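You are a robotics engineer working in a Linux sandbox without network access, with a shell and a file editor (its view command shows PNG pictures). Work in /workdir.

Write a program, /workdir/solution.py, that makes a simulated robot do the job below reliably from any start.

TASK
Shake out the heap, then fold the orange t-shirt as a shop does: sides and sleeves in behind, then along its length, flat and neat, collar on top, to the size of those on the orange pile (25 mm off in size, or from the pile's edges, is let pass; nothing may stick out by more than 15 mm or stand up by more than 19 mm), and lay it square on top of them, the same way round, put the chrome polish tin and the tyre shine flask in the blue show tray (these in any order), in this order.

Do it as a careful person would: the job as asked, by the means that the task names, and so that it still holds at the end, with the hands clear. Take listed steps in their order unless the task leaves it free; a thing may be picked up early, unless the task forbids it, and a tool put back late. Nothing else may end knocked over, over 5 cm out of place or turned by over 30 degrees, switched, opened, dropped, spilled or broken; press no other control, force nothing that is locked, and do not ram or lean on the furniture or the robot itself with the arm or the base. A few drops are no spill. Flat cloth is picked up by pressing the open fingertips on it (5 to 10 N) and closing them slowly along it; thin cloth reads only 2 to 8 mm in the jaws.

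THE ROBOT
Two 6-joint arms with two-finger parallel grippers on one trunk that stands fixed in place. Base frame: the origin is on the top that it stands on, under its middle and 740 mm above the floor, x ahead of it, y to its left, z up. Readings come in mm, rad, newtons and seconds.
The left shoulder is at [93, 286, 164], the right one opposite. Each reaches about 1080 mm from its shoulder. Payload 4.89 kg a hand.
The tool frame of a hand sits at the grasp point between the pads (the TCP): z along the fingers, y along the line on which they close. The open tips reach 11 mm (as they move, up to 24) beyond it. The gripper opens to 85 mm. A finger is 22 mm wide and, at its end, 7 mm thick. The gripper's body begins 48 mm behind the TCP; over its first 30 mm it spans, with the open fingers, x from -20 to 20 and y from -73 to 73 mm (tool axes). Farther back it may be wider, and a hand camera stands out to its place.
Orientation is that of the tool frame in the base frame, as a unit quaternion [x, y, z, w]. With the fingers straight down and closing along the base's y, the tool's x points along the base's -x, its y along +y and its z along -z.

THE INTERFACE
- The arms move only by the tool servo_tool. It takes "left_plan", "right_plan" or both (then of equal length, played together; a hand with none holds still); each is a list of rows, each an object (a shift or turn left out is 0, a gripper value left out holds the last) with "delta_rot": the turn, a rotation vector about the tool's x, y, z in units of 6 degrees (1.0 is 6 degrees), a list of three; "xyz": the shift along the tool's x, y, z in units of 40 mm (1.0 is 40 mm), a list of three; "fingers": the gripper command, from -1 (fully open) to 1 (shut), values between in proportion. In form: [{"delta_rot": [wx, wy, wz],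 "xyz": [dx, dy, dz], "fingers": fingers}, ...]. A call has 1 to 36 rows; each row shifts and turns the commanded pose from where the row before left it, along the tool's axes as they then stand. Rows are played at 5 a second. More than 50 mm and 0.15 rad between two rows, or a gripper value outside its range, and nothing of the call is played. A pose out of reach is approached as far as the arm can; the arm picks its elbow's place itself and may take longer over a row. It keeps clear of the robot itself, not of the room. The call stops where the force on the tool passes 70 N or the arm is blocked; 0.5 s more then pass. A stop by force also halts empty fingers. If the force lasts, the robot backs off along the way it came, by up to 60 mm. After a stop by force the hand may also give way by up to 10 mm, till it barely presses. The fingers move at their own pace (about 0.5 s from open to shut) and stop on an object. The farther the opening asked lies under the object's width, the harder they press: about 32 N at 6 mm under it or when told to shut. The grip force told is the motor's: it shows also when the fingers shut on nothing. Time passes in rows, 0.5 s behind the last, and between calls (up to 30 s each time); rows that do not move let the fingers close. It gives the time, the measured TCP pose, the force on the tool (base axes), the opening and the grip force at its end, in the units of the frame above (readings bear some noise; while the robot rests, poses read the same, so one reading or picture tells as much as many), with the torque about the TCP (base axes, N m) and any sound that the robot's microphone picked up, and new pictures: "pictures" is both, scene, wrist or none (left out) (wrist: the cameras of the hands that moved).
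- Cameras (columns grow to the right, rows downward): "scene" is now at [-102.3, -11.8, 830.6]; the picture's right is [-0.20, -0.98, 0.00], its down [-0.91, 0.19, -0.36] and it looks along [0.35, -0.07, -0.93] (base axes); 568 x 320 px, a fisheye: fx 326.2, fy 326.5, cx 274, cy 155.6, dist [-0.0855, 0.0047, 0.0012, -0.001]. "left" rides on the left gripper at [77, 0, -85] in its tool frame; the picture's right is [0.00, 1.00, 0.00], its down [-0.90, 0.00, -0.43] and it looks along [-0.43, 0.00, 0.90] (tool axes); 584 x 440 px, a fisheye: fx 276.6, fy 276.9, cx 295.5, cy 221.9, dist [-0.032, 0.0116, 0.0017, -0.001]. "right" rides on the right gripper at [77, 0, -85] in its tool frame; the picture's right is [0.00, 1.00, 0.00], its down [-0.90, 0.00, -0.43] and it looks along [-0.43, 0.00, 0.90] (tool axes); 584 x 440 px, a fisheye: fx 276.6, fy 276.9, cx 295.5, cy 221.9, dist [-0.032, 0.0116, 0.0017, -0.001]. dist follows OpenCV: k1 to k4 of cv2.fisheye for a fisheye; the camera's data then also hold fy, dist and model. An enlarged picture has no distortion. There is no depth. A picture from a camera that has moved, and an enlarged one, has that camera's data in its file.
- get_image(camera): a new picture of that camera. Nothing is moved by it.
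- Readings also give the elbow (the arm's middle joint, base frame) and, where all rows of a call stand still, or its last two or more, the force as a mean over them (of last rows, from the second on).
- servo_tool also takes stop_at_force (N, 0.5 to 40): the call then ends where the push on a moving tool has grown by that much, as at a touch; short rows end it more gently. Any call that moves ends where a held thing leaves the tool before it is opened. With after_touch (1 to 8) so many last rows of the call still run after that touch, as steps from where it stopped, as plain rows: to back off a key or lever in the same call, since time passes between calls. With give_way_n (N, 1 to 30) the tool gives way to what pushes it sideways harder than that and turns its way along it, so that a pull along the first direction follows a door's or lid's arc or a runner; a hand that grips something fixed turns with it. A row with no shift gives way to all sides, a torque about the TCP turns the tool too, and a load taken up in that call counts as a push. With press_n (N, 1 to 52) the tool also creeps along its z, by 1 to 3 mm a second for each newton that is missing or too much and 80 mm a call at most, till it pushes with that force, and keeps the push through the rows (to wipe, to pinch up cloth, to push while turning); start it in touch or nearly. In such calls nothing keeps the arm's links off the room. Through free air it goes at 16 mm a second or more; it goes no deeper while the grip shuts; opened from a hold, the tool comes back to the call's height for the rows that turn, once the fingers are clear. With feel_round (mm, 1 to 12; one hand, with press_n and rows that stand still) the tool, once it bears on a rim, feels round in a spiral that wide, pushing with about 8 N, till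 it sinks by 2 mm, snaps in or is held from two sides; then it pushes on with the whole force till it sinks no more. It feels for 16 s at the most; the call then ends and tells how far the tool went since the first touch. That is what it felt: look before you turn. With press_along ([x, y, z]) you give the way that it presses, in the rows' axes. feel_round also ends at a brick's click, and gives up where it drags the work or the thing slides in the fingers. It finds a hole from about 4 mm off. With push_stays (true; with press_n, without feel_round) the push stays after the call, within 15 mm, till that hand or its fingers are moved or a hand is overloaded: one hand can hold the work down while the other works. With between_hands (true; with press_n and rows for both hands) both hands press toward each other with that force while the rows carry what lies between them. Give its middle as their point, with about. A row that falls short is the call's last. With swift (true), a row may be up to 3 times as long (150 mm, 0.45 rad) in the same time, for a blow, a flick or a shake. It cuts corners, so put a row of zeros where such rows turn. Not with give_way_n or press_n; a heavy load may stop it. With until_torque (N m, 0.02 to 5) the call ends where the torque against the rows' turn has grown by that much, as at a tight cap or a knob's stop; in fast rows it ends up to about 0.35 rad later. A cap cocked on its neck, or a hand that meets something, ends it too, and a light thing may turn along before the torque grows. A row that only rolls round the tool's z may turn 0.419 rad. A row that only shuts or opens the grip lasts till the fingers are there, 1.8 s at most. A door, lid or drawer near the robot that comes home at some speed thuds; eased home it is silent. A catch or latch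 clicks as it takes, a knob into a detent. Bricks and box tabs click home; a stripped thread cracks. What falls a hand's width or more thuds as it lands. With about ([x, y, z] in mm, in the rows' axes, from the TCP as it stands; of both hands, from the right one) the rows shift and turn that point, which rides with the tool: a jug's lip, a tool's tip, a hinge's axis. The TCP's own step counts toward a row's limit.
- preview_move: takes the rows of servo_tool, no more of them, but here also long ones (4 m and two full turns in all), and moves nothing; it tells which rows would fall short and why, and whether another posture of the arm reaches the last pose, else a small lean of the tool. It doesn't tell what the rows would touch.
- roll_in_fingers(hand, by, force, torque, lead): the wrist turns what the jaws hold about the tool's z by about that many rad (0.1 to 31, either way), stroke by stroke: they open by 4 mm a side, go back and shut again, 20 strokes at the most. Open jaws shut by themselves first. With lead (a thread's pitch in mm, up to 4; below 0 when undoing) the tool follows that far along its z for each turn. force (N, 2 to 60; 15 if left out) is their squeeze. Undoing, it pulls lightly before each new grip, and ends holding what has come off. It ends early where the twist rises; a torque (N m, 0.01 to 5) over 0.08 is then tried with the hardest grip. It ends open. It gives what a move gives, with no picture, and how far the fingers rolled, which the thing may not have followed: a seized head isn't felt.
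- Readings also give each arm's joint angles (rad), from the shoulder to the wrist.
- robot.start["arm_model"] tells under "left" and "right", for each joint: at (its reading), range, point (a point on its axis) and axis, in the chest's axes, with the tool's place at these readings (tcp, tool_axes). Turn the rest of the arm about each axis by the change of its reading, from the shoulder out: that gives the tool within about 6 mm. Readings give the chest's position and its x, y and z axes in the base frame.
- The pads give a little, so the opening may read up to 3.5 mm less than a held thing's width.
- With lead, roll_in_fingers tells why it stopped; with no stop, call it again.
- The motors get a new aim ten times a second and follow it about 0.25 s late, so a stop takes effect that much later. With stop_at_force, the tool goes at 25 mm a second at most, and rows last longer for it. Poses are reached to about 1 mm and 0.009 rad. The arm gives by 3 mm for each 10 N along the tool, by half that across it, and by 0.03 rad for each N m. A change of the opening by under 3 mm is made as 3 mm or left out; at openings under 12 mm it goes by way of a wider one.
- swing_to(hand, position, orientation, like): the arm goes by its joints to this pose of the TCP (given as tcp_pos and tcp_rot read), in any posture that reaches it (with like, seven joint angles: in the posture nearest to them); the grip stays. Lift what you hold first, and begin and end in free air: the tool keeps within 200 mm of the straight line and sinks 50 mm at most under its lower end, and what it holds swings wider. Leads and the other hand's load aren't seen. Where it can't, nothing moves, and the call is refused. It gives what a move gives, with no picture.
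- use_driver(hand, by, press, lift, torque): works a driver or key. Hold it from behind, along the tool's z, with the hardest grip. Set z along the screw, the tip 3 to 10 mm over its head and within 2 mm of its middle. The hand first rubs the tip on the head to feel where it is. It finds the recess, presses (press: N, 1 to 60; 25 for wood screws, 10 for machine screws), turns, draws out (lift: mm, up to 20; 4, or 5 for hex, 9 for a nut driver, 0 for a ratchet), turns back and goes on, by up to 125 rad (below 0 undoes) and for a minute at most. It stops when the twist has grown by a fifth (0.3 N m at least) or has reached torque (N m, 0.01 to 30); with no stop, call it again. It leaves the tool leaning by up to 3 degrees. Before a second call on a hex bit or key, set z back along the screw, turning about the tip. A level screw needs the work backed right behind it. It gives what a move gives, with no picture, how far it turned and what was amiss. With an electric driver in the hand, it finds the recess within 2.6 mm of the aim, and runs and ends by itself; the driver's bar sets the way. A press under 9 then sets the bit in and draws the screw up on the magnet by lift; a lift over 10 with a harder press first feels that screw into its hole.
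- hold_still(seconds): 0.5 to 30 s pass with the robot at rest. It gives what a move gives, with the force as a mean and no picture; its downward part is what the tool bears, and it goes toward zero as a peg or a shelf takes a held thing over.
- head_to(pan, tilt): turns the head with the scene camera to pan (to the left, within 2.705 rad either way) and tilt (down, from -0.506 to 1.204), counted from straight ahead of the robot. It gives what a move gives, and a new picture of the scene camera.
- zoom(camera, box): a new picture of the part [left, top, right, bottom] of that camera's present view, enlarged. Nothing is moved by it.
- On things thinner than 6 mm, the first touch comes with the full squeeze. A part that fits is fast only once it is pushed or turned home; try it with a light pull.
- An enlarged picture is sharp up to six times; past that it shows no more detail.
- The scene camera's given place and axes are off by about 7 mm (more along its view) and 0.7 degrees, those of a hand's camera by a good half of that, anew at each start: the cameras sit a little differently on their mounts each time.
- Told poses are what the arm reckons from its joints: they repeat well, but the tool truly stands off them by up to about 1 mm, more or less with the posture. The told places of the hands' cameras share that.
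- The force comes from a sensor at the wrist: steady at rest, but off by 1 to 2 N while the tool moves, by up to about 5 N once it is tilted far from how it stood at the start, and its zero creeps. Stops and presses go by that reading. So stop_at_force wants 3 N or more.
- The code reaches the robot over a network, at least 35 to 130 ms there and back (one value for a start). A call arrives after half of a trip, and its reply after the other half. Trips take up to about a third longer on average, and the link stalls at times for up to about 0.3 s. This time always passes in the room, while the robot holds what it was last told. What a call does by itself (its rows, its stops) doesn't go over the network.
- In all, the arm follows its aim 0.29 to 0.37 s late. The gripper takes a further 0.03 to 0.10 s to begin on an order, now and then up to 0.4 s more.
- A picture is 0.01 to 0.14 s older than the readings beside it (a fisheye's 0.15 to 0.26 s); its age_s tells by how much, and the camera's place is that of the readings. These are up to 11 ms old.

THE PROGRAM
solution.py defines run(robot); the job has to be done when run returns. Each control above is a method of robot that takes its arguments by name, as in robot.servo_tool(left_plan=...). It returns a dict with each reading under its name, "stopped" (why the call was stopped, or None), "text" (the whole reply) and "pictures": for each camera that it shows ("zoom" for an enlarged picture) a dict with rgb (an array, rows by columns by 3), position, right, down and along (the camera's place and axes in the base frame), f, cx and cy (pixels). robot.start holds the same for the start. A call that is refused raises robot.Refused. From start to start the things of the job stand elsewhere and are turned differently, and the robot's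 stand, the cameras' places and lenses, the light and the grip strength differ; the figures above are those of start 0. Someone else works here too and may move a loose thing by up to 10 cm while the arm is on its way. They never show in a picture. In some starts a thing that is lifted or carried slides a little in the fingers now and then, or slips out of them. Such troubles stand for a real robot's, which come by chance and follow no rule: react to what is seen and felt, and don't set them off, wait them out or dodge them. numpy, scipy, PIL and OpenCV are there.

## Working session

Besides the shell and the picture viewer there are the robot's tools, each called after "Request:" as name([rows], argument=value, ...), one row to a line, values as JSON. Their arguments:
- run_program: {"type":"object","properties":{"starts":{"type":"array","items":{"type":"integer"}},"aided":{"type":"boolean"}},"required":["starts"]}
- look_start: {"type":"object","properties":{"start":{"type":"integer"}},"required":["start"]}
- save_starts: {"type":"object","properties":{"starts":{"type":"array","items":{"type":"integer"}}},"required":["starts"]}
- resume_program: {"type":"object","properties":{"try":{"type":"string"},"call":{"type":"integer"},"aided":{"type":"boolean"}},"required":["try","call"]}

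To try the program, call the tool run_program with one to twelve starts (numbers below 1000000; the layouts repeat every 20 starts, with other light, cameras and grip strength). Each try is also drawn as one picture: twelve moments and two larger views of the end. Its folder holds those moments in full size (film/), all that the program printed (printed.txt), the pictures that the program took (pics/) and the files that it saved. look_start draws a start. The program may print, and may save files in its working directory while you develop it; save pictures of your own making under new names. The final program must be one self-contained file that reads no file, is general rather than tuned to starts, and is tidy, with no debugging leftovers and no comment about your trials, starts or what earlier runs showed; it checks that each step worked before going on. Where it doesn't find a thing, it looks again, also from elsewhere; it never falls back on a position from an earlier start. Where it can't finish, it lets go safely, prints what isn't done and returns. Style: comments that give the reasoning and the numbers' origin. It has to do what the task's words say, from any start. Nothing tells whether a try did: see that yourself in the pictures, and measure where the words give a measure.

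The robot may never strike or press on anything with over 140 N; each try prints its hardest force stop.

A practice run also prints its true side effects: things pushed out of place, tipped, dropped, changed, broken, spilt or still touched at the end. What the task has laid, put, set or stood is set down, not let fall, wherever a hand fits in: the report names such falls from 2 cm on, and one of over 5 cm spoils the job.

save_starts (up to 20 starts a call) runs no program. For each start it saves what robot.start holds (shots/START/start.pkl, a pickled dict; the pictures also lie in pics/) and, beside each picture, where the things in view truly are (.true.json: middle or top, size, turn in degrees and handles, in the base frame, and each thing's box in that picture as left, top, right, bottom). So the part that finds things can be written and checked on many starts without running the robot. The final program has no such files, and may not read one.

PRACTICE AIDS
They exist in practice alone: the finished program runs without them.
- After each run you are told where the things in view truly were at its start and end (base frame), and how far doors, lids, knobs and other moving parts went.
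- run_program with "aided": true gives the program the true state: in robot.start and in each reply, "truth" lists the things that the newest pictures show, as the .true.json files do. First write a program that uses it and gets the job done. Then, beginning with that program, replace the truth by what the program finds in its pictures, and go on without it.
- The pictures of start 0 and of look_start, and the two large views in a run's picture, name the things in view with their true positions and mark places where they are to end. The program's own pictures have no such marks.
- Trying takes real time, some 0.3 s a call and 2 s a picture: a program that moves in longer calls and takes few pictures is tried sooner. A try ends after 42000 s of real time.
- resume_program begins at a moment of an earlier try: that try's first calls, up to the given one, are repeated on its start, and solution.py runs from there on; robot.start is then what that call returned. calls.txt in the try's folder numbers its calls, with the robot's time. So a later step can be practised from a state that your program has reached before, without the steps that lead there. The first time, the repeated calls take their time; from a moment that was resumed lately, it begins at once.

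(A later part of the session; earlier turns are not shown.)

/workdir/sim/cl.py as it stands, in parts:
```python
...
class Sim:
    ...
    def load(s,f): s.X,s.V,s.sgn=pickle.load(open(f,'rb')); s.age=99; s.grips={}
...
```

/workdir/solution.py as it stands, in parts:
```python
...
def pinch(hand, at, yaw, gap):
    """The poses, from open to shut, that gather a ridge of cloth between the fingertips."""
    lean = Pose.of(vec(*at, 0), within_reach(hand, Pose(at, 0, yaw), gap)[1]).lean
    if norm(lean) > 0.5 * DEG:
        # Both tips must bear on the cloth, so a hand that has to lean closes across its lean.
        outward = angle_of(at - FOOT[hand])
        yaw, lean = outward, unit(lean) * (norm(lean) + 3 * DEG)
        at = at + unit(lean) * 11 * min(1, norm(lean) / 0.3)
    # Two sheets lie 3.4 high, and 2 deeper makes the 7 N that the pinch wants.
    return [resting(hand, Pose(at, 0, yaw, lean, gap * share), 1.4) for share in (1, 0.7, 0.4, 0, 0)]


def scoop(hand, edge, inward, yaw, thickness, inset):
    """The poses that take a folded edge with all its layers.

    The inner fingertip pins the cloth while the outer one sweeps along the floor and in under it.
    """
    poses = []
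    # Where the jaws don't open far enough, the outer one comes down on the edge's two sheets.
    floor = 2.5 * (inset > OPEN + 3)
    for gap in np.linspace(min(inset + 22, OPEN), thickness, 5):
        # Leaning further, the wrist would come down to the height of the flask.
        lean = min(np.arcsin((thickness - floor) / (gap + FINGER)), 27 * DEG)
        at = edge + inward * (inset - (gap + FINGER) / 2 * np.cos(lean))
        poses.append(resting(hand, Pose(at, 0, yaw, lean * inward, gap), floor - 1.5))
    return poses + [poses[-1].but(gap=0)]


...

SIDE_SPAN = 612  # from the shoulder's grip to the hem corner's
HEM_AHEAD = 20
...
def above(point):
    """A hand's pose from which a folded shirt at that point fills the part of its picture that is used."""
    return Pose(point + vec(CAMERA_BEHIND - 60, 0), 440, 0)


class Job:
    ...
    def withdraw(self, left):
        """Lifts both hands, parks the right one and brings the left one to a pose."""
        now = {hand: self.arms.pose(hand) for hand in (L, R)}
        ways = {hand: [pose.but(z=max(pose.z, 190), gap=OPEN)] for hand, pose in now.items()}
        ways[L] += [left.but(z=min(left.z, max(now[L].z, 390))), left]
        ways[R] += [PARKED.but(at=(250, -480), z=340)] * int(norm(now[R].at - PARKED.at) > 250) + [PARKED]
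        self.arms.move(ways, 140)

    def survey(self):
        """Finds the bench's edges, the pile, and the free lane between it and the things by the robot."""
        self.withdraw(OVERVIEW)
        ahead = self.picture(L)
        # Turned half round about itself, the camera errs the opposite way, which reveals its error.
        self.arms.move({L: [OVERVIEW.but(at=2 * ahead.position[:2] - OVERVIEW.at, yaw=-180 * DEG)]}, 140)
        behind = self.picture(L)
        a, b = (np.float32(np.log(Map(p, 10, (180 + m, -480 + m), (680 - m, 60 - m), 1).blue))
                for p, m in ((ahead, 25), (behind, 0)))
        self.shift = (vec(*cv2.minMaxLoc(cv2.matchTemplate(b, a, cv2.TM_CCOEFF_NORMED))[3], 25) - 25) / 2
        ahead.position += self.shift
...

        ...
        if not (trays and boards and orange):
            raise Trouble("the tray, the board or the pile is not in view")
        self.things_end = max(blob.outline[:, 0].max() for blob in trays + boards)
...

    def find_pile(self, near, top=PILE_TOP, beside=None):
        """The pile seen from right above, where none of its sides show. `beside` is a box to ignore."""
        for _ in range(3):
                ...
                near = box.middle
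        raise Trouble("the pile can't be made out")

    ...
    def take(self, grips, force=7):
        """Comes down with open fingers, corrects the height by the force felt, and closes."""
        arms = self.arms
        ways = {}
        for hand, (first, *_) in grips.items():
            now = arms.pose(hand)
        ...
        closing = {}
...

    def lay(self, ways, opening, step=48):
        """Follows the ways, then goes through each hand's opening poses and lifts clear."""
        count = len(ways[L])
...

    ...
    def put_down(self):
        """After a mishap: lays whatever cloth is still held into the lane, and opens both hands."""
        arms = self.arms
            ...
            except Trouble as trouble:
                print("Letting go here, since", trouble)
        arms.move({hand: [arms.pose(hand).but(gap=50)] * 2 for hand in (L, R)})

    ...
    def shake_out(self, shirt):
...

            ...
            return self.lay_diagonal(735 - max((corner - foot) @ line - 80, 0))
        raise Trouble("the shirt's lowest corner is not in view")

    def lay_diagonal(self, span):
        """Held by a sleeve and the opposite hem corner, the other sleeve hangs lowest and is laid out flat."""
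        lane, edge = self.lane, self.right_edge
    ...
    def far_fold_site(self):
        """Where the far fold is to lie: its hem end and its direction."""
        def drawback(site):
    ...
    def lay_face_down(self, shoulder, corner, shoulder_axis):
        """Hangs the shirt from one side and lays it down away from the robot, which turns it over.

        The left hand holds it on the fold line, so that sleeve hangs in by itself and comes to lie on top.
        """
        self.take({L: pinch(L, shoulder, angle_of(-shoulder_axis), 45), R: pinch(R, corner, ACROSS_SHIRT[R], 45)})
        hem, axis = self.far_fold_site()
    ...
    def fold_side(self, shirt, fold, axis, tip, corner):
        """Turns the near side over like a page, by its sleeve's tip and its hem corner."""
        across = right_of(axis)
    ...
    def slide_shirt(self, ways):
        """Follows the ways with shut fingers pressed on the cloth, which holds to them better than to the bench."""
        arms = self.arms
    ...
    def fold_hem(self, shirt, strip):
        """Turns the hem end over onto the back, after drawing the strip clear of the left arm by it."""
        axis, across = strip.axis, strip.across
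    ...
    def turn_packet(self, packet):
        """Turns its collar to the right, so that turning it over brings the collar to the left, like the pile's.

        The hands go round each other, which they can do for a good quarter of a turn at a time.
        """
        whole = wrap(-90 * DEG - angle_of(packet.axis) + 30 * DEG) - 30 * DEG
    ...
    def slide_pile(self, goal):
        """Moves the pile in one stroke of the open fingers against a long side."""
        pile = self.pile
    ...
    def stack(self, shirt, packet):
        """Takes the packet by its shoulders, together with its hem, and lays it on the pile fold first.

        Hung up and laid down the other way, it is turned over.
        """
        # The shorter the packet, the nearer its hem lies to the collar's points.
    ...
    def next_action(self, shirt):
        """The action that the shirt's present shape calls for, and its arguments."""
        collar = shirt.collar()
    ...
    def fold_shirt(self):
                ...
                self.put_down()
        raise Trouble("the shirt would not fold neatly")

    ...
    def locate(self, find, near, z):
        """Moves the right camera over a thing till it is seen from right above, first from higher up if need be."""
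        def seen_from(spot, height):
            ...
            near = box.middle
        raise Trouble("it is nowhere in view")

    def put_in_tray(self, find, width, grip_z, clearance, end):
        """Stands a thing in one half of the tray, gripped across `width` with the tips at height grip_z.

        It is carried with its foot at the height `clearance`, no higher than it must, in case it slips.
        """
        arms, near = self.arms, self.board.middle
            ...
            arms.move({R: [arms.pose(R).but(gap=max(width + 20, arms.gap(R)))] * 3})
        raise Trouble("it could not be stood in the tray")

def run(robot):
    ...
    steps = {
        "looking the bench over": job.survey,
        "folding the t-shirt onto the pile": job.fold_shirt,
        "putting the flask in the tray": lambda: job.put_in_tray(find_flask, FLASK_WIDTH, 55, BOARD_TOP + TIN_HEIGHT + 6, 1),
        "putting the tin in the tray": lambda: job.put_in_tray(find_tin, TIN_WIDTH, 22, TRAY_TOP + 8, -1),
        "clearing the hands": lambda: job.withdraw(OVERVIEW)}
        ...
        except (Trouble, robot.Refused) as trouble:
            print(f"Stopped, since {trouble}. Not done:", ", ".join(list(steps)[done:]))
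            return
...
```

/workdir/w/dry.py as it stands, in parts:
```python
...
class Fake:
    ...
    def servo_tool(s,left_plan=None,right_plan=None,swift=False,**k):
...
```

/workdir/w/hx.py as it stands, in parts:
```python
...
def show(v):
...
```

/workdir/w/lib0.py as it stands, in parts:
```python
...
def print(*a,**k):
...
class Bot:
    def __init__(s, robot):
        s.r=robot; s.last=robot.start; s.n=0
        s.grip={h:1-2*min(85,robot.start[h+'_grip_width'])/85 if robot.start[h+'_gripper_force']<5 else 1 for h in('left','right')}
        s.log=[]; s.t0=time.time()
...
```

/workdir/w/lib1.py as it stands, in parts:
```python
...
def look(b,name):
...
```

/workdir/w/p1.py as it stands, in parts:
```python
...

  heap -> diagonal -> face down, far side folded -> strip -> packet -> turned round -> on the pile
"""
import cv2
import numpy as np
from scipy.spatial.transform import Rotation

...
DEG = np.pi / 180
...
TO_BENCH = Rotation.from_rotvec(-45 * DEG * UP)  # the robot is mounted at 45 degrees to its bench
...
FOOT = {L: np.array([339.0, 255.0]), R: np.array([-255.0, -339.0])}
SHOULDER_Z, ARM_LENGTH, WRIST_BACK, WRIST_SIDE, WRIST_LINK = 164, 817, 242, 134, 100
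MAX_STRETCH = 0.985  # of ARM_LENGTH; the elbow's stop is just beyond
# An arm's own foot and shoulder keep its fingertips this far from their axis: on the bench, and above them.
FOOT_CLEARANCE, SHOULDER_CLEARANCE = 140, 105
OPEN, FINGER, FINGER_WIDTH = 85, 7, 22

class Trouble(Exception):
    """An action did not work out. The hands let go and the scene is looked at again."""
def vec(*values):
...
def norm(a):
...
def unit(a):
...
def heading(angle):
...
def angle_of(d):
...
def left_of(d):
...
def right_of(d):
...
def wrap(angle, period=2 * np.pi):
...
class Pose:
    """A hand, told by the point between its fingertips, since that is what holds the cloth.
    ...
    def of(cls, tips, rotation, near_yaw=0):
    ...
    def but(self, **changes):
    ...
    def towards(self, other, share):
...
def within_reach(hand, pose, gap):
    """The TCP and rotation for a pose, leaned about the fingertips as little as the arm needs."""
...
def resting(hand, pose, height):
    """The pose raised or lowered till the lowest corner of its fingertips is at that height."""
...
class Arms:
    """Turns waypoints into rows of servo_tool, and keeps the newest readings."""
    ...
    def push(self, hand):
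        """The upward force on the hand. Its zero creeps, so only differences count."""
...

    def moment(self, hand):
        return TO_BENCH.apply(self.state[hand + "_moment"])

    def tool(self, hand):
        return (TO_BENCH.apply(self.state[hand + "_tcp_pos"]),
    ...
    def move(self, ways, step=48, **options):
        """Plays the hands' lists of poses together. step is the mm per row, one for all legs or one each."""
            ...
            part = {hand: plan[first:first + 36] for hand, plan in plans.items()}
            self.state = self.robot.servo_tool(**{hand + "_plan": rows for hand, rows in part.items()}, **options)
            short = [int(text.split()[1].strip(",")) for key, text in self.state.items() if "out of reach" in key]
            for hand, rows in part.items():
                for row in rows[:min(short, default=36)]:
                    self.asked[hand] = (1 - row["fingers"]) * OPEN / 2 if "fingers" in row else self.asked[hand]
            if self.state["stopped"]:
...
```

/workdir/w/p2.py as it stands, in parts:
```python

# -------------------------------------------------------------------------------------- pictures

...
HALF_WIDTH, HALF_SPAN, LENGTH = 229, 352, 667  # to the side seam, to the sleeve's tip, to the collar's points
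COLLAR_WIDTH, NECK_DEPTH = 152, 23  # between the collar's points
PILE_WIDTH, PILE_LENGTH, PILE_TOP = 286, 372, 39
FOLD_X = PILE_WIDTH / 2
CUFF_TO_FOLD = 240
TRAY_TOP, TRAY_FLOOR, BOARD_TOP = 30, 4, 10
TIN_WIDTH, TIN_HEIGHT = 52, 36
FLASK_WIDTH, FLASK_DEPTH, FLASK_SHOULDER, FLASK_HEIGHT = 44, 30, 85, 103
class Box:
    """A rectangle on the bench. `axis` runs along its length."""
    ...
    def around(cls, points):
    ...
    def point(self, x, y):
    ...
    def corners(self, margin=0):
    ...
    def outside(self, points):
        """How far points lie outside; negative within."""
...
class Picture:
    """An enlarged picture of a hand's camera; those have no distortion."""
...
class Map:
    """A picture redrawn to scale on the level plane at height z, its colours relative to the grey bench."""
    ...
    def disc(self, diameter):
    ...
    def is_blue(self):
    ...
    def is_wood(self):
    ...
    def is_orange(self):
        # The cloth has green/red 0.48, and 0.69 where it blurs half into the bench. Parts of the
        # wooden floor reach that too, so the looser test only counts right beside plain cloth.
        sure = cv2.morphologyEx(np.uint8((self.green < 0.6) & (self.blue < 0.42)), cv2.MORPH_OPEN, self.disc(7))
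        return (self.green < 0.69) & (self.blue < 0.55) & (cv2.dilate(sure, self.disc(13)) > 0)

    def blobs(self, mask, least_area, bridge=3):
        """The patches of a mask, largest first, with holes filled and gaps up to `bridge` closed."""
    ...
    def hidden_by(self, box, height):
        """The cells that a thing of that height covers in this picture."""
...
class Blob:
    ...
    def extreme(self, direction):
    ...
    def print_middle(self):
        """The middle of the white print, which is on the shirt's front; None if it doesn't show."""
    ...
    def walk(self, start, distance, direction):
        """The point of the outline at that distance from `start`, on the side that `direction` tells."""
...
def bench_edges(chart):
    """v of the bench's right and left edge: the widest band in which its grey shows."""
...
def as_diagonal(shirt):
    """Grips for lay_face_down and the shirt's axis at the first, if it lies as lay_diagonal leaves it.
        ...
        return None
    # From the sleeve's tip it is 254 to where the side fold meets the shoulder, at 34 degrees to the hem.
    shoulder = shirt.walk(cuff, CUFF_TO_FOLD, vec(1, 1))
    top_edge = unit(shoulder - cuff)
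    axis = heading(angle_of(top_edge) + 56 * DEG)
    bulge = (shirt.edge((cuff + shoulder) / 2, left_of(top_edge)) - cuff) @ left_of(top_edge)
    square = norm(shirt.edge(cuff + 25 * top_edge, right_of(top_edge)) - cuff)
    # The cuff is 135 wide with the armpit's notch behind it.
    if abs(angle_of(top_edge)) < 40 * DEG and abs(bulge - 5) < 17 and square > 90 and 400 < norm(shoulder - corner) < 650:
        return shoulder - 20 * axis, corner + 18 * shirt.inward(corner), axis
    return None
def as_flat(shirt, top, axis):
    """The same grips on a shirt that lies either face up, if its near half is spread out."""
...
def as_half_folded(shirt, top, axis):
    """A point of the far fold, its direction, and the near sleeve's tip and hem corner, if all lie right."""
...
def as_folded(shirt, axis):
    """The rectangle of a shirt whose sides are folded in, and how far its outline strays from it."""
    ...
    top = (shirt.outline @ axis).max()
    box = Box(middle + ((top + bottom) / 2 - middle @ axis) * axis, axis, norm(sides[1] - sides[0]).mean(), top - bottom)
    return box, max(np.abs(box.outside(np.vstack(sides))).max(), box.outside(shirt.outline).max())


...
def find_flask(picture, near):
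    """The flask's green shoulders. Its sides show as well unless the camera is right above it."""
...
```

View /workdir/w/t.png

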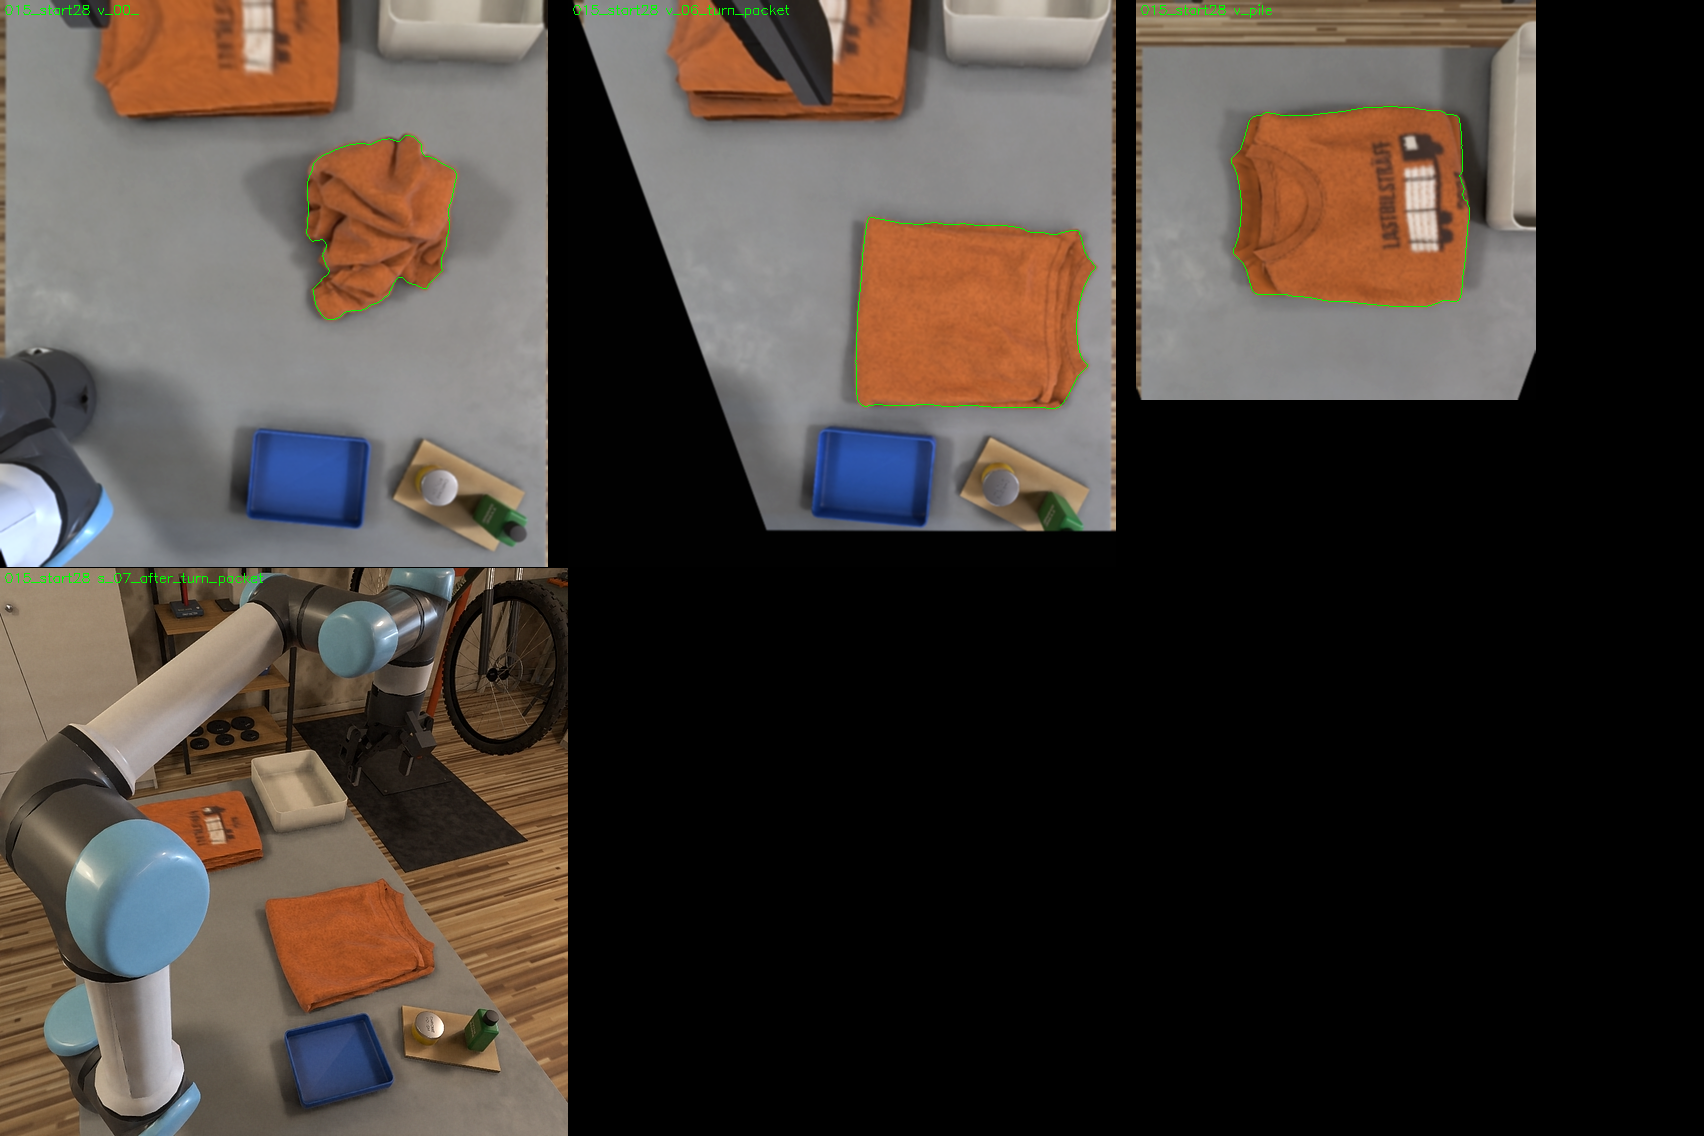

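```bash
cd /workdir && cp w/p1.py w/p1_017.py; cp w/p2.py w/p2_017.py; cp w/p3.py w/p3_017.py; cp w/r2.py w/r2_017.py; python3 - <<'E'
import pickle,glob
exec(open('/workdir/w/p1.py').read()+open('/workdir/w/p2.py').read())
def pic(d):
    P=Picture.__new__(Picture); vars(P).update(d); return P
p=Box(TO_BENCH.apply([593,560,0])[:2],heading((39+45)*DEG),286,372)
for d in pickle.load(open(glob.glob('/workdir/runs/018_start37/st_*')[0],'rb')):
    c=Map(pic(d),39,p.middle-300,p.middle+300); b=c.blobs(c.is_orange(),5e4)[0]
    for box in (b.box,as_folded(b,b.box.axis)[0]): print((box.middle-p.middle)@p.across,(box.middle-p.middle)@p.axis,angle_of(box.axis)/DEG-84,box.width,box.length)
    print(np.percentile(c.rgb[b.mask][:,0],[0.1,1,5,50]))
for f in sorted(glob.glob('/workdir/runs/01[57]*/st_*stackA*')):
    P=pic(pickle.load(open(f,'rb'))[0]); m=P.position[:2]+[60,65]; c=Map(P,50,m-300,m+300); o=c.is_orange(); b=c.blobs(o,5e4)[0]
    print(f[14:25],np.percentile(c.rgb[o&b.mask][:,0],[0.1,1,5,50]).round(2),'orange outside',(o&~b.mask).sum())
E
```

```text
2.567032448808464 -5.882713004214089 0.28940582275390625 280.6004943847656 357.46710205078125
1.7177565905286611 -4.011461481488708 0.1944230513237244 271.7143832489532 353.9425662990832
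[0.21238938 0.46902655 0.81415929 1.2300885 ]
3.267591849212666 -2.7991384833046733 1.08343505859375 280.03033447265625 355.3971862792969
0.9805797604504376 -1.0625938207004508 0.15273167013026523 271.2562966045637 354.1088026615758
[0.27927928 0.52252252 0.85585586 1.25225225]
015_start22 [0.57 0.68 0.83 1.2 ] orange outside 2
015_start24 [0.54 0.67 0.83 1.23] orange outside 1
015_start25 [0.3  0.56 0.82 1.17] orange outside 3
015_start28 [0.55 0.66 0.84 1.22] orange outside 2
015_start31 [0.37 0.59 0.8  1.22] orange outside 1
015_start32 [0.53 0.67 0.84 1.21] orange outside 3
017_start26 [0.54 0.67 0.82 1.21] orange outside 1
017_start33 [0.54 0.68 0.84 1.22] orange outside 0
017_start34 [0.38 0.63 0.84 1.23] orange outside 1
017_start35 [0.54 0.68 0.84 1.2 ] orange outside 1
017_start37 [0.34 0.58 0.8  1.2 ] orange outside 2
017_start39 [0.56 0.69 0.86 1.22] orange outside 1
```

```bash
cd /workdir && python3 - <<'E'
s=open('w/p1.py').read()
def rep(a,b):
    global s
    assert s.count(a)==1,a
    s=s.replace(a,b)
rep('''  heap -> diagonal -> face down, far side folded -> strip -> packet -> turned round -> on the pile
''','''  heap -> diagonal -> face down, far side folded -> strip -> packet -> turned round -> on the pile

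The right arm can't reach over the pile, so the pile is drawn closer for the last action and then
pushed back. On the pile the shirt is measured against the task's limits, and folded anew if need be.
''')
rep('''# An arm's own foot and shoulder keep its fingertips this far from their axis: on the bench, and above them.
FOOT_CLEARANCE, SHOULDER_CLEARANCE = 140, 105
''','')
rep('''    def moment(self, hand):
        return TO_BENCH.apply(self.state[hand + "_moment"])

''','')
rep('''            self.state = self.robot.servo_tool(**{hand + "_plan": rows for hand, rows in part.items()}, **options)
''','''            try:
                self.state = self.robot.servo_tool(**{hand + "_plan": rows for hand, rows in part.items()}, **options)
            except self.robot.Refused as refusal:
                raise Trouble(f"a move was refused: {refusal}") from refusal
''')
open('w/p1.py','w').write(s)

s=open('w/p2.py').read()
rep('''PILE_WIDTH, PILE_LENGTH, PILE_TOP = 286, 372, 39
FOLD_X = PILE_WIDTH / 2
CUFF_TO_FOLD = 240
''','''# The sizes of the other things.
PILE_WIDTH, PILE_LENGTH, PILE_TOP = 286, 372, 39
FOLD_X, FOLDED_THICKNESS = PILE_WIDTH / 2, PILE_TOP / 2
''')
rep('''        # wooden floor reach that too, so the looser test only counts right beside plain cloth.
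        sure = cv2.morphologyEx(np.uint8((self.green < 0.6) & (self.blue < 0.42)), cv2.MORPH_OPEN, self.disc(7))
''','''        # wooden floor and deep shadows reach that too, so it only counts right beside plain, lit cloth.
        sure = np.uint8((self.green < 0.6) & (self.blue < 0.42) & (self.rgb[..., 0] > 0.35))
        sure = cv2.morphologyEx(sure, cv2.MORPH_OPEN, self.disc(7))
''')
rep('''    # From the sleeve's tip it is 254 to where the side fold meets the shoulder, at 34 degrees to the hem.
    shoulder = shirt.walk(cuff, CUFF_TO_FOLD, vec(1, 1))
''','''    # The side fold meets the shoulder 254 from the sleeve's tip, at the fingers' inner edge.
    shoulder = shirt.walk(cuff, 240, vec(1, 1))
''')
rep('''    axis = heading(angle_of(top_edge) + 56 * DEG)
''','''    axis = heading(angle_of(top_edge) + 56 * DEG)  # that edge slopes by 34 degrees
''')
rep('''    square = norm(shirt.edge(cuff + 25 * top_edge, right_of(top_edge)) - cuff)
    # The cuff is 135 wide with the armpit's notch behind it.
    if abs(angle_of(top_edge)) < 40 * DEG and abs(bulge - 5) < 17 and square > 90 and 400 < norm(shoulder - corner) < 650:
''','''    cuff_width = norm(shirt.edge(cuff + 25 * top_edge, right_of(top_edge)) - cuff)  # 135 if it lies flat
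    sleeve_is_flat = abs(angle_of(top_edge)) < 40 * DEG and abs(bulge - 5) < 17 and cuff_width > 90
    if sleeve_is_flat and 400 < norm(shoulder - corner) < 650:
''')
rep('''    box = Box(middle + ((top + bottom) / 2 - middle @ axis) * axis, axis, norm(sides[1] - sides[0]).mean(), top - bottom)
    return box, max(np.abs(box.outside(np.vstack(sides))).max(), box.outside(shirt.outline).max())
''','''    middle = middle + ((top + bottom) / 2 - middle @ axis) * axis
    box = Box(middle, axis, norm(sides[1] - sides[0]).mean(), top - bottom)
    return box, max(np.abs(box.outside(np.vstack(sides))).max(), box.outside(shirt.outline).max())


class Stacked:
    """The shirt on the pile, measured from two pictures taken side by side.

    It has the pile's colour, so it is told by its height: redrawn on the level at which a spot
    truly lies, both pictures show the same weave there.
    """

    def __init__(self, pictures, pile):
        def charts(height):
            return [Map(p, PILE_TOP + height, pile.middle - 280, pile.middle + 280, 2) for p in pictures]

        def likeness(height):
            shades = (np.log(chart.rgb.sum(-1)) for chart in charts(height))
            a, b = (shade - cv2.GaussianBlur(shade, (0, 0), 4) for shade in shades)
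            ab, aa, bb = (cv2.GaussianBlur(product, (0, 0), 3) for product in (a * b, a * a, b * b))
            return cv2.GaussianBlur(ab / np.sqrt(aa * bb + 1e-12), (0, 0), 5)

        levels = np.arange(-4, 80, 2)
        heights = levels[np.argmax([likeness(height) for height in levels], 0)]
        chart, other = charts(16)  # about the height at which its edges bulge furthest
        both = chart.blobs(chart.is_orange() & other.is_orange(), 5e4)
        raised = both and chart.blobs(both[0].mask & (heights > 5), 2e4)
        if not raised:
            raise Trouble("the shirt is neither on the bench nor on the pile")
        self.face_up = raised[0].print_middle() is not None

        # Its extent across and along the pile. The outermost 1 % of it is 6 to 8 wide, and the collar,
        # too thin to show, stands out by 24.
        places = (raised[0].points - pile.middle) @ np.transpose([pile.across, pile.axis])
        self.low, self.high = np.percentile(places, [1, 99], axis=0) + [[-6, -8], [6, 24]]
        self.offset = (self.low + self.high) / 2

        # By the outline the two pictures see different things, so heights don't count there.
        inner = cv2.erode(np.uint8(both[0].mask), chart.disc(45)) > 0
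        self.top = np.percentile(heights[inner], 99.5)
        hump = chart.places[inner][np.argmax(cv2.GaussianBlur(1.0 * heights * inner, (0, 0), 6)[inner])]
        self.hump = (hump - pile.middle) @ np.transpose([pile.across, pile.axis])

    def fault(self):
        """What is amiss by the task's limits, or None."""
        size = vec(PILE_WIDTH, PILE_LENGTH)
        faults = {"its front is not on top": not self.face_up,
                  "it is not of the pile's size": np.abs(self.high - self.low - size).max() > 25,
                  "it lies off the pile's edges": np.abs([self.low + size / 2, self.high - size / 2]).max() > 25,
                  "it doesn't lie flat": self.top > FOLDED_THICKNESS + 19}
        return next((text for text, found in faults.items() if found), None)
''')
open('w/p2.py','w').write(s)
E
cat > w/p3.py <<'E'


# ----------------------------------------------------------------------------------------- grips

ACROSS_SHIRT = {L: -90 * DEG, R: 90 * DEG}  # yaws that close the jaws along u, with the cameras turned outward
SIDES = {L: 1, R: -1}  # the left hand takes the far side of a folded shirt
STRIP_THICKNESS, PACKET_THICKNESS = 5.5, 8.7  # of 4 and of 8 sheets under a fingertip


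def lengthwise(hand, box):
    """The yaw that closes the jaws along a box, with the camera turned outward."""
    return angle_of(box.across) - np.pi * (hand == L)


def pinch(hand, at, yaw, gap, level=0):
    """The poses, from open to shut, that gather a ridge of cloth between the fingertips."""
    lean = Pose.of(vec(*at, 0), within_reach(hand, Pose(at, level, yaw), gap)[1]).lean
    if norm(lean) > 0.5 * DEG:
        # Both tips must bear on the cloth, so a hand that has to lean closes across its lean.
        outward = angle_of(at - FOOT[hand])
        yaw, lean = outward, unit(lean) * (norm(lean) + 3 * DEG)
        at = at + unit(lean) * FINGER_WIDTH / 2 * min(1, norm(lean) / 0.3)
    # Two sheets lie 3.4 high, and 2 deeper makes the 7 N that the pinch wants.
    return [resting(hand, Pose(at, 0, yaw, lean, gap * share), level + 1.4) for share in (1, 0.7, 0.4, 0, 0)]


def scoop(hand, edge, inward, yaw, thickness, inset):
    """The poses that take a folded edge with all its layers.

    The inner fingertip pins the cloth at `inset` while the outer one sweeps the edge along the bench to it.
    """
    poses = []
    # Where the jaws don't open far enough, the outer one comes down on the edge's two sheets.
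    floor = 2.5 * (inset > OPEN + 3)
    for gap in np.linspace(min(inset + 22, OPEN), thickness, 5):
        # Leaning further, the wrist would come down to the height of the flask.
        lean = min(np.arcsin((thickness - floor) / (gap + FINGER)), 27 * DEG)
        at = edge + inward * (inset - (gap + FINGER) / 2 * np.cos(lean))
        poses.append(resting(hand, Pose(at, 0, yaw, lean * inward, gap), floor - 1.5))
    return poses + [poses[-1].but(gap=0)]


# ------------------------------------------------------------------------------------------- job

VIEW = [146, 0, 446, 300]  # the part of a hand's picture that the fingers leave free
CAMERA_BEHIND = 77
# From the first the left camera sees the bench's whole width; the others are for a second look.
OVERVIEWS = [Pose(at, 620, 0) for at in ((460, -130), (420, -180), (420, -80))]
PARKED = Pose((60, -480), 390, 45 * DEG)  # here the right arm is out of those views

SIDE_SPAN = 612  # from the shoulder's grip to the hem corner's, just short of taut
SHOULDER_PULL = 12  # the far fold bulges in its middle, so its end is drawn out by that much
FOLD_WIDTH = PILE_WIDTH + 5  # the fold's loop uses up some cloth
HEM_INSET = 48  # deep enough to catch all four hems where they lie staggered
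HEM_TRAVEL = 2 * (LENGTH - PILE_LENGTH - HEM_INSET) - 266
CARRY_X = 108  # the shoulders are gripped midway between the collar's points and the side folds
DRAG, PLACE_AHEAD = 22, 10
# How far the right fingertips reach, and the swing at which that wrist meets the left upper arm.
CARRY_REACH, MOST_SWING = 980, 24 * DEG
# Where the shirt is patted, from the pile's middle: the side folds puff up where they turn round the end fold.
PATS = [(-100, -70), (100, -70), (105, -112), (-105, -112), (-124, -90), (124, -90)]
MOST_FOLDS, MOST_ACTIONS = 3, 24  # a fold without mishap takes 7 or 8 actions


def above(point):
    """A hand's pose from which a folded shirt at that point fills the part of its picture that is used."""
    return Pose(point + vec(CAMERA_BEHIND - 60, 0), 440, 0)


class Job:
    def __init__(self, robot):
        self.robot, self.arms = robot, Arms(robot)
        self.shift = np.zeros(3)  # corrects the left camera's place
        self.pile_is_drawn = False

    # ---- looking

    def picture(self, hand):
        self.robot.hold_still(seconds=0.5)  # a picture is up to 0.26 s old
        zoom = self.robot.zoom(camera=hand, box=VIEW)["pictures"]["zoom"]
        return Picture(zoom, self.shift * (hand == L))

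    def withdraw(self, left):
        """Lifts both hands, parks the right one and brings the left one to a pose."""
        now = {hand: self.arms.pose(hand) for hand in (L, R)}
        ways = {hand: [pose.but(z=max(pose.z, 190), gap=OPEN)] for hand, pose in now.items()}
        ways[L] += [left.but(z=min(left.z, max(now[L].z, 390))), left]
        ways[R] += [PARKED.but(at=(250, -480), z=340)] * int(norm(now[R].at - PARKED.at) > 250) + [PARKED]
        self.arms.move(ways, 140)

    def look_from(self, pose):
        self.withdraw(pose)
        return self.picture(L)

    def survey(self):
        for view in OVERVIEWS:
            try:
                return self.survey_from(view)
            except Trouble as trouble:
                print("Looking again, since", trouble)
        raise Trouble("the things on the bench can't be made out")

    def survey_from(self, view):
        """Finds the bench's edges, the pile, and the things by the robot."""
        ahead = self.look_from(view)
        # Turned half round about itself, the camera errs the opposite way, which reveals its error.
        self.arms.move({L: [view.but(at=view.at - vec(2 * CAMERA_BEHIND, 0), yaw=-180 * DEG)]}, 140)
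        behind = self.picture(L)
        behind.position -= 2 * self.shift
        a, b = (np.float32(np.log(Map(p, 10, (180 + m, -480 + m), (680 - m, 60 - m), 1).blue))
                for p, m in ((ahead, 25), (behind, 0)))
        error = (vec(*cv2.minMaxLoc(cv2.matchTemplate(b, a, cv2.TM_CCOEFF_NORMED))[3], 25) - 25) / 2
        self.shift += error
        ahead.position += error
        behind.position -= error

        self.right_edge, self.left_edge = bench_edges(Map(ahead, 0, (200, -600), (900, 450)))
        chart = Map(behind, BOARD_TOP, (0, self.right_edge + 8), (400, 60))
        trays, boards = chart.blobs(chart.is_blue(), 5000), chart.blobs(chart.is_wood(), 3000)
        chart = Map(ahead, PILE_TOP, (400, self.right_edge), (1100, self.left_edge))
        orange = chart.blobs(chart.is_orange(), 3e4)
        if not (trays and boards and orange):
            raise Trouble("the tray, the board or the pile is not in view")
        self.things_end = max(blob.outline[:, 0].max() for blob in trays + boards)
        self.tray, self.board = trays[0].box, Box.around(np.vstack([blob.outline for blob in boards]))
        flask = find_flask(behind, self.board.middle)
        self.flask_end = flask.corners()[:, 0].max() if flask else self.things_end
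        self.home = self.pile = self.find_pile(max(orange, key=lambda blob: blob.middle[0]).middle)

    @property
    def lane(self):
        """u of the middle of the free lane between the things by the robot and the pile."""
        return (self.things_end + self.pile.corners()[:, 0].min()) / 2

    def find_pile(self, near, top=PILE_TOP, beside=None):
        """The pile seen from right above, where none of its sides show. `beside` is a box to ignore."""
        for aside in ((0, 0), (0, 0), (20, 30), (20, -30)):
            chart = Map(self.look_from(above(near + aside)), top, near - 300, near + 300)
            mask = chart.is_orange() & ~(chart.hidden_by(beside, PILE_TOP) if beside else np.False_)
            for blob in chart.blobs(mask, 5e4)[:1]:
                box, _ = as_folded(blob, max(blob.box.axis, blob.box.across, -blob.box.across, key=lambda d: d[1]))
                if max(norm(box.middle - near), abs(box.width - PILE_WIDTH), abs(box.length - PILE_LENGTH)) < 45:
                    # The collar's points blur away by some 6 mm.
                    return Box(box.point(0, 3), box.axis, PILE_WIDTH, PILE_LENGTH)
                near = box.middle
        raise Trouble("the pile can't be made out")

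    def shirt_from(self, pose, z):
        chart = Map(self.look_from(pose), z, (90, self.right_edge + 2), (940, self.left_edge - 2))
        mask = chart.is_orange() & ~chart.hidden_by(self.pile, PILE_TOP + 2 * FOLDED_THICKNESS)
        return next(iter(chart.blobs(mask, 1.5e4, 9)), None)

    def find_shirt(self):
        """The shirt as far as it lies on the bench; None if it doesn't."""
        for view in OVERVIEWS:
            shirt = self.shirt_from(view, 8)
            if shirt and shirt.fill > 0.8 and shirt.box.width > 240 and shirt.box.length < 470:
                # A packet is some 35 mm high, so its outline is true only from right above.
                shirt = self.shirt_from(above(shirt.middle), 18)
            if shirt:
                return shirt
        return None

    # ---- taking hold of cloth and letting go

    def take(self, grips, force=7, least=1.2):
        """Comes down with open fingers, corrects the height by the force felt, and closes.

        `least` is the opening that shows a sound grip; empty jaws read under 1.
        """
        arms = self.arms
        ways = {}
        for hand, (first, *_) in grips.items():
            now = arms.pose(hand)
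            halfway = now.towards(first, 0.6).but(z=max(0.6 * now.z, 200), gap=first.gap)
            ways[hand] = [halfway, first.but(z=first.z + 120), first.but(z=first.z + 55)]
        arms.move(ways, [140, 140, 70])
        free = {hand: arms.push(hand) for hand in grips}
        arms.move({hand: [poses[0].but(z=poses[0].z + 15), poses[0]] for hand, poses in grips.items()}, [45, 20])
        closing = {}
        for hand, poses in grips.items():
            # The arm gives 0.3 mm for each N.
            rise = np.clip(0.3 * (arms.push(hand) - free[hand] - force), -2.5, 12)
            offset = arms.pose(hand).z - poses[0].z + rise
            closing[hand] = [pose.but(z=pose.z + offset) for pose in poses]
        arms.move(closing)
        for hand in grips:
            if arms.gap(hand) < least:
                raise Trouble(f"the {hand} hand caught too little cloth")

    def lay(self, ways, opening, step=48):
        """Follows the ways, then goes through each hand's opening poses and lifts clear."""
        count = len(ways[L])
        ways = {hand: ways[hand] + poses + [poses[-1].but(z=poses[-1].z + 45)] for hand, poses in opening.items()}
        self.arms.move(ways, list(np.broadcast_to(step, count)) + [48] * (len(ways[L]) - count))

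    def lay_pinched(self, ways, step=48, gap=40, rises=(1, 2, 4)):
        """Follows the ways and opens on the spot, in three rows, which is as long as the fingers take."""
        opening = {hand: [way[-1].but(z=way[-1].z + rise, gap=gap) for rise in rises] for hand, way in ways.items()}
        self.lay(ways, opening, step)

    def slide_shirt(self, ways, level=0):
        """Follows the ways with shut fingers pressed on the cloth, which holds to them better than to the bench."""
        arms = self.arms
        ways = {hand: [resting(hand, pose.but(gap=0), level + 11) for pose in way] for hand, way in ways.items()}
        arms.move({hand: [way[0].but(z=z) for z in (200, level + 70, way[0].z)] for hand, way in ways.items()},
                  [140, 100, 30])
        arms.move({hand: [arms.pose(hand)] * 3 for hand in ways}, press_n=8)
        sunk = {hand: way[0].z - arms.pose(hand).z for hand, way in ways.items()}
        arms.move({hand: [pose.but(z=pose.z - sunk[hand]) for pose in way[1:]] for hand, way in ways.items()},
                  30, press_n=8)
        arms.move({hand: [arms.pose(hand).but(z=level + z) for z in (25, 70)] for hand in ways})

    def put_down(self):
        """After a mishap: lays whatever cloth is still held into the lane, and opens both hands."""
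        arms = self.arms
        now = {hand: arms.pose(hand) for hand in (L, R)}
        held = {hand: pose for hand, pose in now.items() if arms.asked[hand] < 20 and arms.gap(hand) > 1.2}
        if any(pose.z > 60 for pose in held.values()):
            # Both hands shift alike, so that they don't pull against each other; a free one makes way.
            middle = np.mean([pose.at for pose in held.values()], 0)
            shift = vec(self.lane, np.clip(middle[1], self.right_edge + 280, self.right_edge + 560)) - middle
            ways = {hand: [now[hand].but(z=max(now[hand].z, 300)), away]
                    for hand, away in ((L, OVERVIEWS[0]), (R, PARKED))}
            for hand, pose in held.items():
                ways[hand][1:] = ways[hand][:1] + [pose.but(at=pose.at + shift, z=z) for z in (300, 45)]
            try:
                arms.move(ways, 80)
            except Trouble as trouble:
                print("Letting go here, since", trouble)
        arms.move({hand: [arms.pose(hand).but(gap=max(arms.gap(hand), 60))] * 2 for hand in (L, R)})

    def attempt(self, action, *arguments):
        """Runs an action and gives its result; after a mishap the hands let go and it gives None."""
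        try:
            return action(*arguments)
        except Trouble as trouble:
            print("Looking again, since", trouble)
            return self.put_down()

    # ---- from the heap to the flat shirt

    def heap_grip(self, shirt):
        """The left hand's pinch at the most outlying tip that it can get at."""
        rim = shirt.outline
        free = (self.pile.outside(rim) > 50) & (norm(rim - FOOT[L]) > 160) & (rim[:, 0] > self.things_end + 30)
        tip = rim[np.argmax(norm(rim - shirt.middle) * free)]
        inward = shirt.inward(tip)
        # The hand always faces the cloth, so that it hangs the same way round each time.
        midway = angle_of(tip - FOOT[L]) + 14 * DEG  # the yaw at the middle of the wrist's range
        yaw = midway + np.clip(wrap(angle_of(inward) - midway), -165 * DEG, 165 * DEG)
        return pinch(L, tip + 18 * inward, yaw, 70)

    def shake_out(self, grip):
        """Hangs the shirt from the left hand, shakes it, and takes its lowest corner with the right one."""
        self.take({L: grip}, 6)
        # Its diagonal is 777 long, so at 860 it hangs free.
        spot = vec(self.lane + 15, self.right_edge + 250)
        high = Pose(spot, 860, ACROSS_SHIRT[L], 60 * DEG * unit(spot - FOOT[L]))
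        low = high.but(z=770)
        foot, line = vec(self.lane - 45, self.right_edge + 130), heading(77 * DEG)
        left = [self.arms.pose(L).but(z=180), high.but(z=580, lean=(0, 0)), high] + [low, low, high, high] * 2
        left += [Pose(foot, z, high.yaw) for z in (830, 765)]
        # Lowered at 45 degrees, the cloth is laid down from its lowest corner on without being dragged.
        left += [Pose(foot + s * line, 765 - s, high.yaw) for s in (120, 260, 450)]
        looking = Pose(foot + 20 * line, 240, angle_of(line))
        waiting = looking.but(at=foot - vec(260, 40), z=330)
        right = [PARKED] * (len(left) - 3) + [waiting, waiting.towards(looking, 0.3), looking]
        self.arms.move({L: left, R: right}, [100, 100, 100] + [120] * 8 + [100, 70, 70, 70, 70])
        if self.arms.gap(L) < 1:
            raise Trouble("the shirt has slipped from the left hand")

        chart = Map(self.picture(R), 5, (foot[0] - 150, self.right_edge + 2), foot + vec(190, 280))
        tails = chart.blobs(chart.is_orange(), 1500, 9)
        if not tails:
            raise Trouble("the shirt's lowest corner is not in view")
        corner = tails[0].extreme(-line)
        self.take({R: pinch(R, corner + 18 * tails[0].inward(corner), angle_of(line), 60)})
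        # A shirt that hung shorter than its diagonal has touched down later.
        self.lay_diagonal(735 - max((corner - foot) @ line - 80, 0))

    def lay_diagonal(self, span):
        """Held by a sleeve and the opposite hem corner, the other sleeve hangs lowest and is laid out flat."""
        lane, edge = self.lane, self.right_edge
        # It is stretched out short of the lane, as far left as the arms allow, and lowered at about 45 degrees.
        hang, onward = vec(max(lane - 420, 115), min(edge + 418, -62)), heading(-70 * DEG)
        stages = [  # the right hand's place and height; from it to the left hand: angle, share of the span
            (self.arms.pose(R).at, 260, 75, 0.75), ((lane - 255, edge + 180), 540, 47, 0.9), (hang, 520, 20, 1),
            (hang - 20 * onward, 450, 20, 1), (hang + 220 * onward, 210, 20, 1),
            ((lane - 150, edge + 110), 110, 33, 0.65), ((lane - 110, edge + 50), 12, 43, 0.46)]
        right = [Pose(at, z, 35 * DEG) for at, z, _, _ in stages]
        left = [Pose(at + span * share * heading(degrees * DEG), z, -145 * DEG) for at, z, degrees, share in stages]
        left[0], left[-1] = left[0].but(z=420, yaw=-110 * DEG), left[-1].but(z=22)
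        self.lay_pinched({L: left, R: right}, [80, 80, 80, 55, 55, 55, 55])

    def far_fold_site(self):
        """Where the far fold is to lie: its hem end and its direction."""
        def drawback(site):
            hem, axis = site
            across = right_of(axis)
            fold = hem + np.linspace((0, 0), 630 * axis + SHOULDER_PULL * across, 64)
            near_sleeve = hem + np.linspace(LENGTH * axis - 219 * across, 490 * axis - 495 * across, 15)
            # It keeps 25 from the pile and from the things, and off the left arm's foot, 88 in radius.
            clashes = (25 - self.pile.outside(fold).min(),
                       self.things_end + 25 - (hem - (FOLD_X + HALF_WIDTH) * across)[0],
                       88 - norm(near_sleeve - FOOT[L]).min())
            overhang = self.right_edge + 38 - hem[1] + max((FOLD_X + HALF_WIDTH) * across[1], 0)
            # The further out, the less of the near sleeve comes to lie on the tray.
            return 10 * np.maximum(clashes, 0).sum() + abs(overhang) + 300 * abs(axis[0]) - 0.2 * hem[0]

        # The right hand reaches out to u = 730 at the hem.
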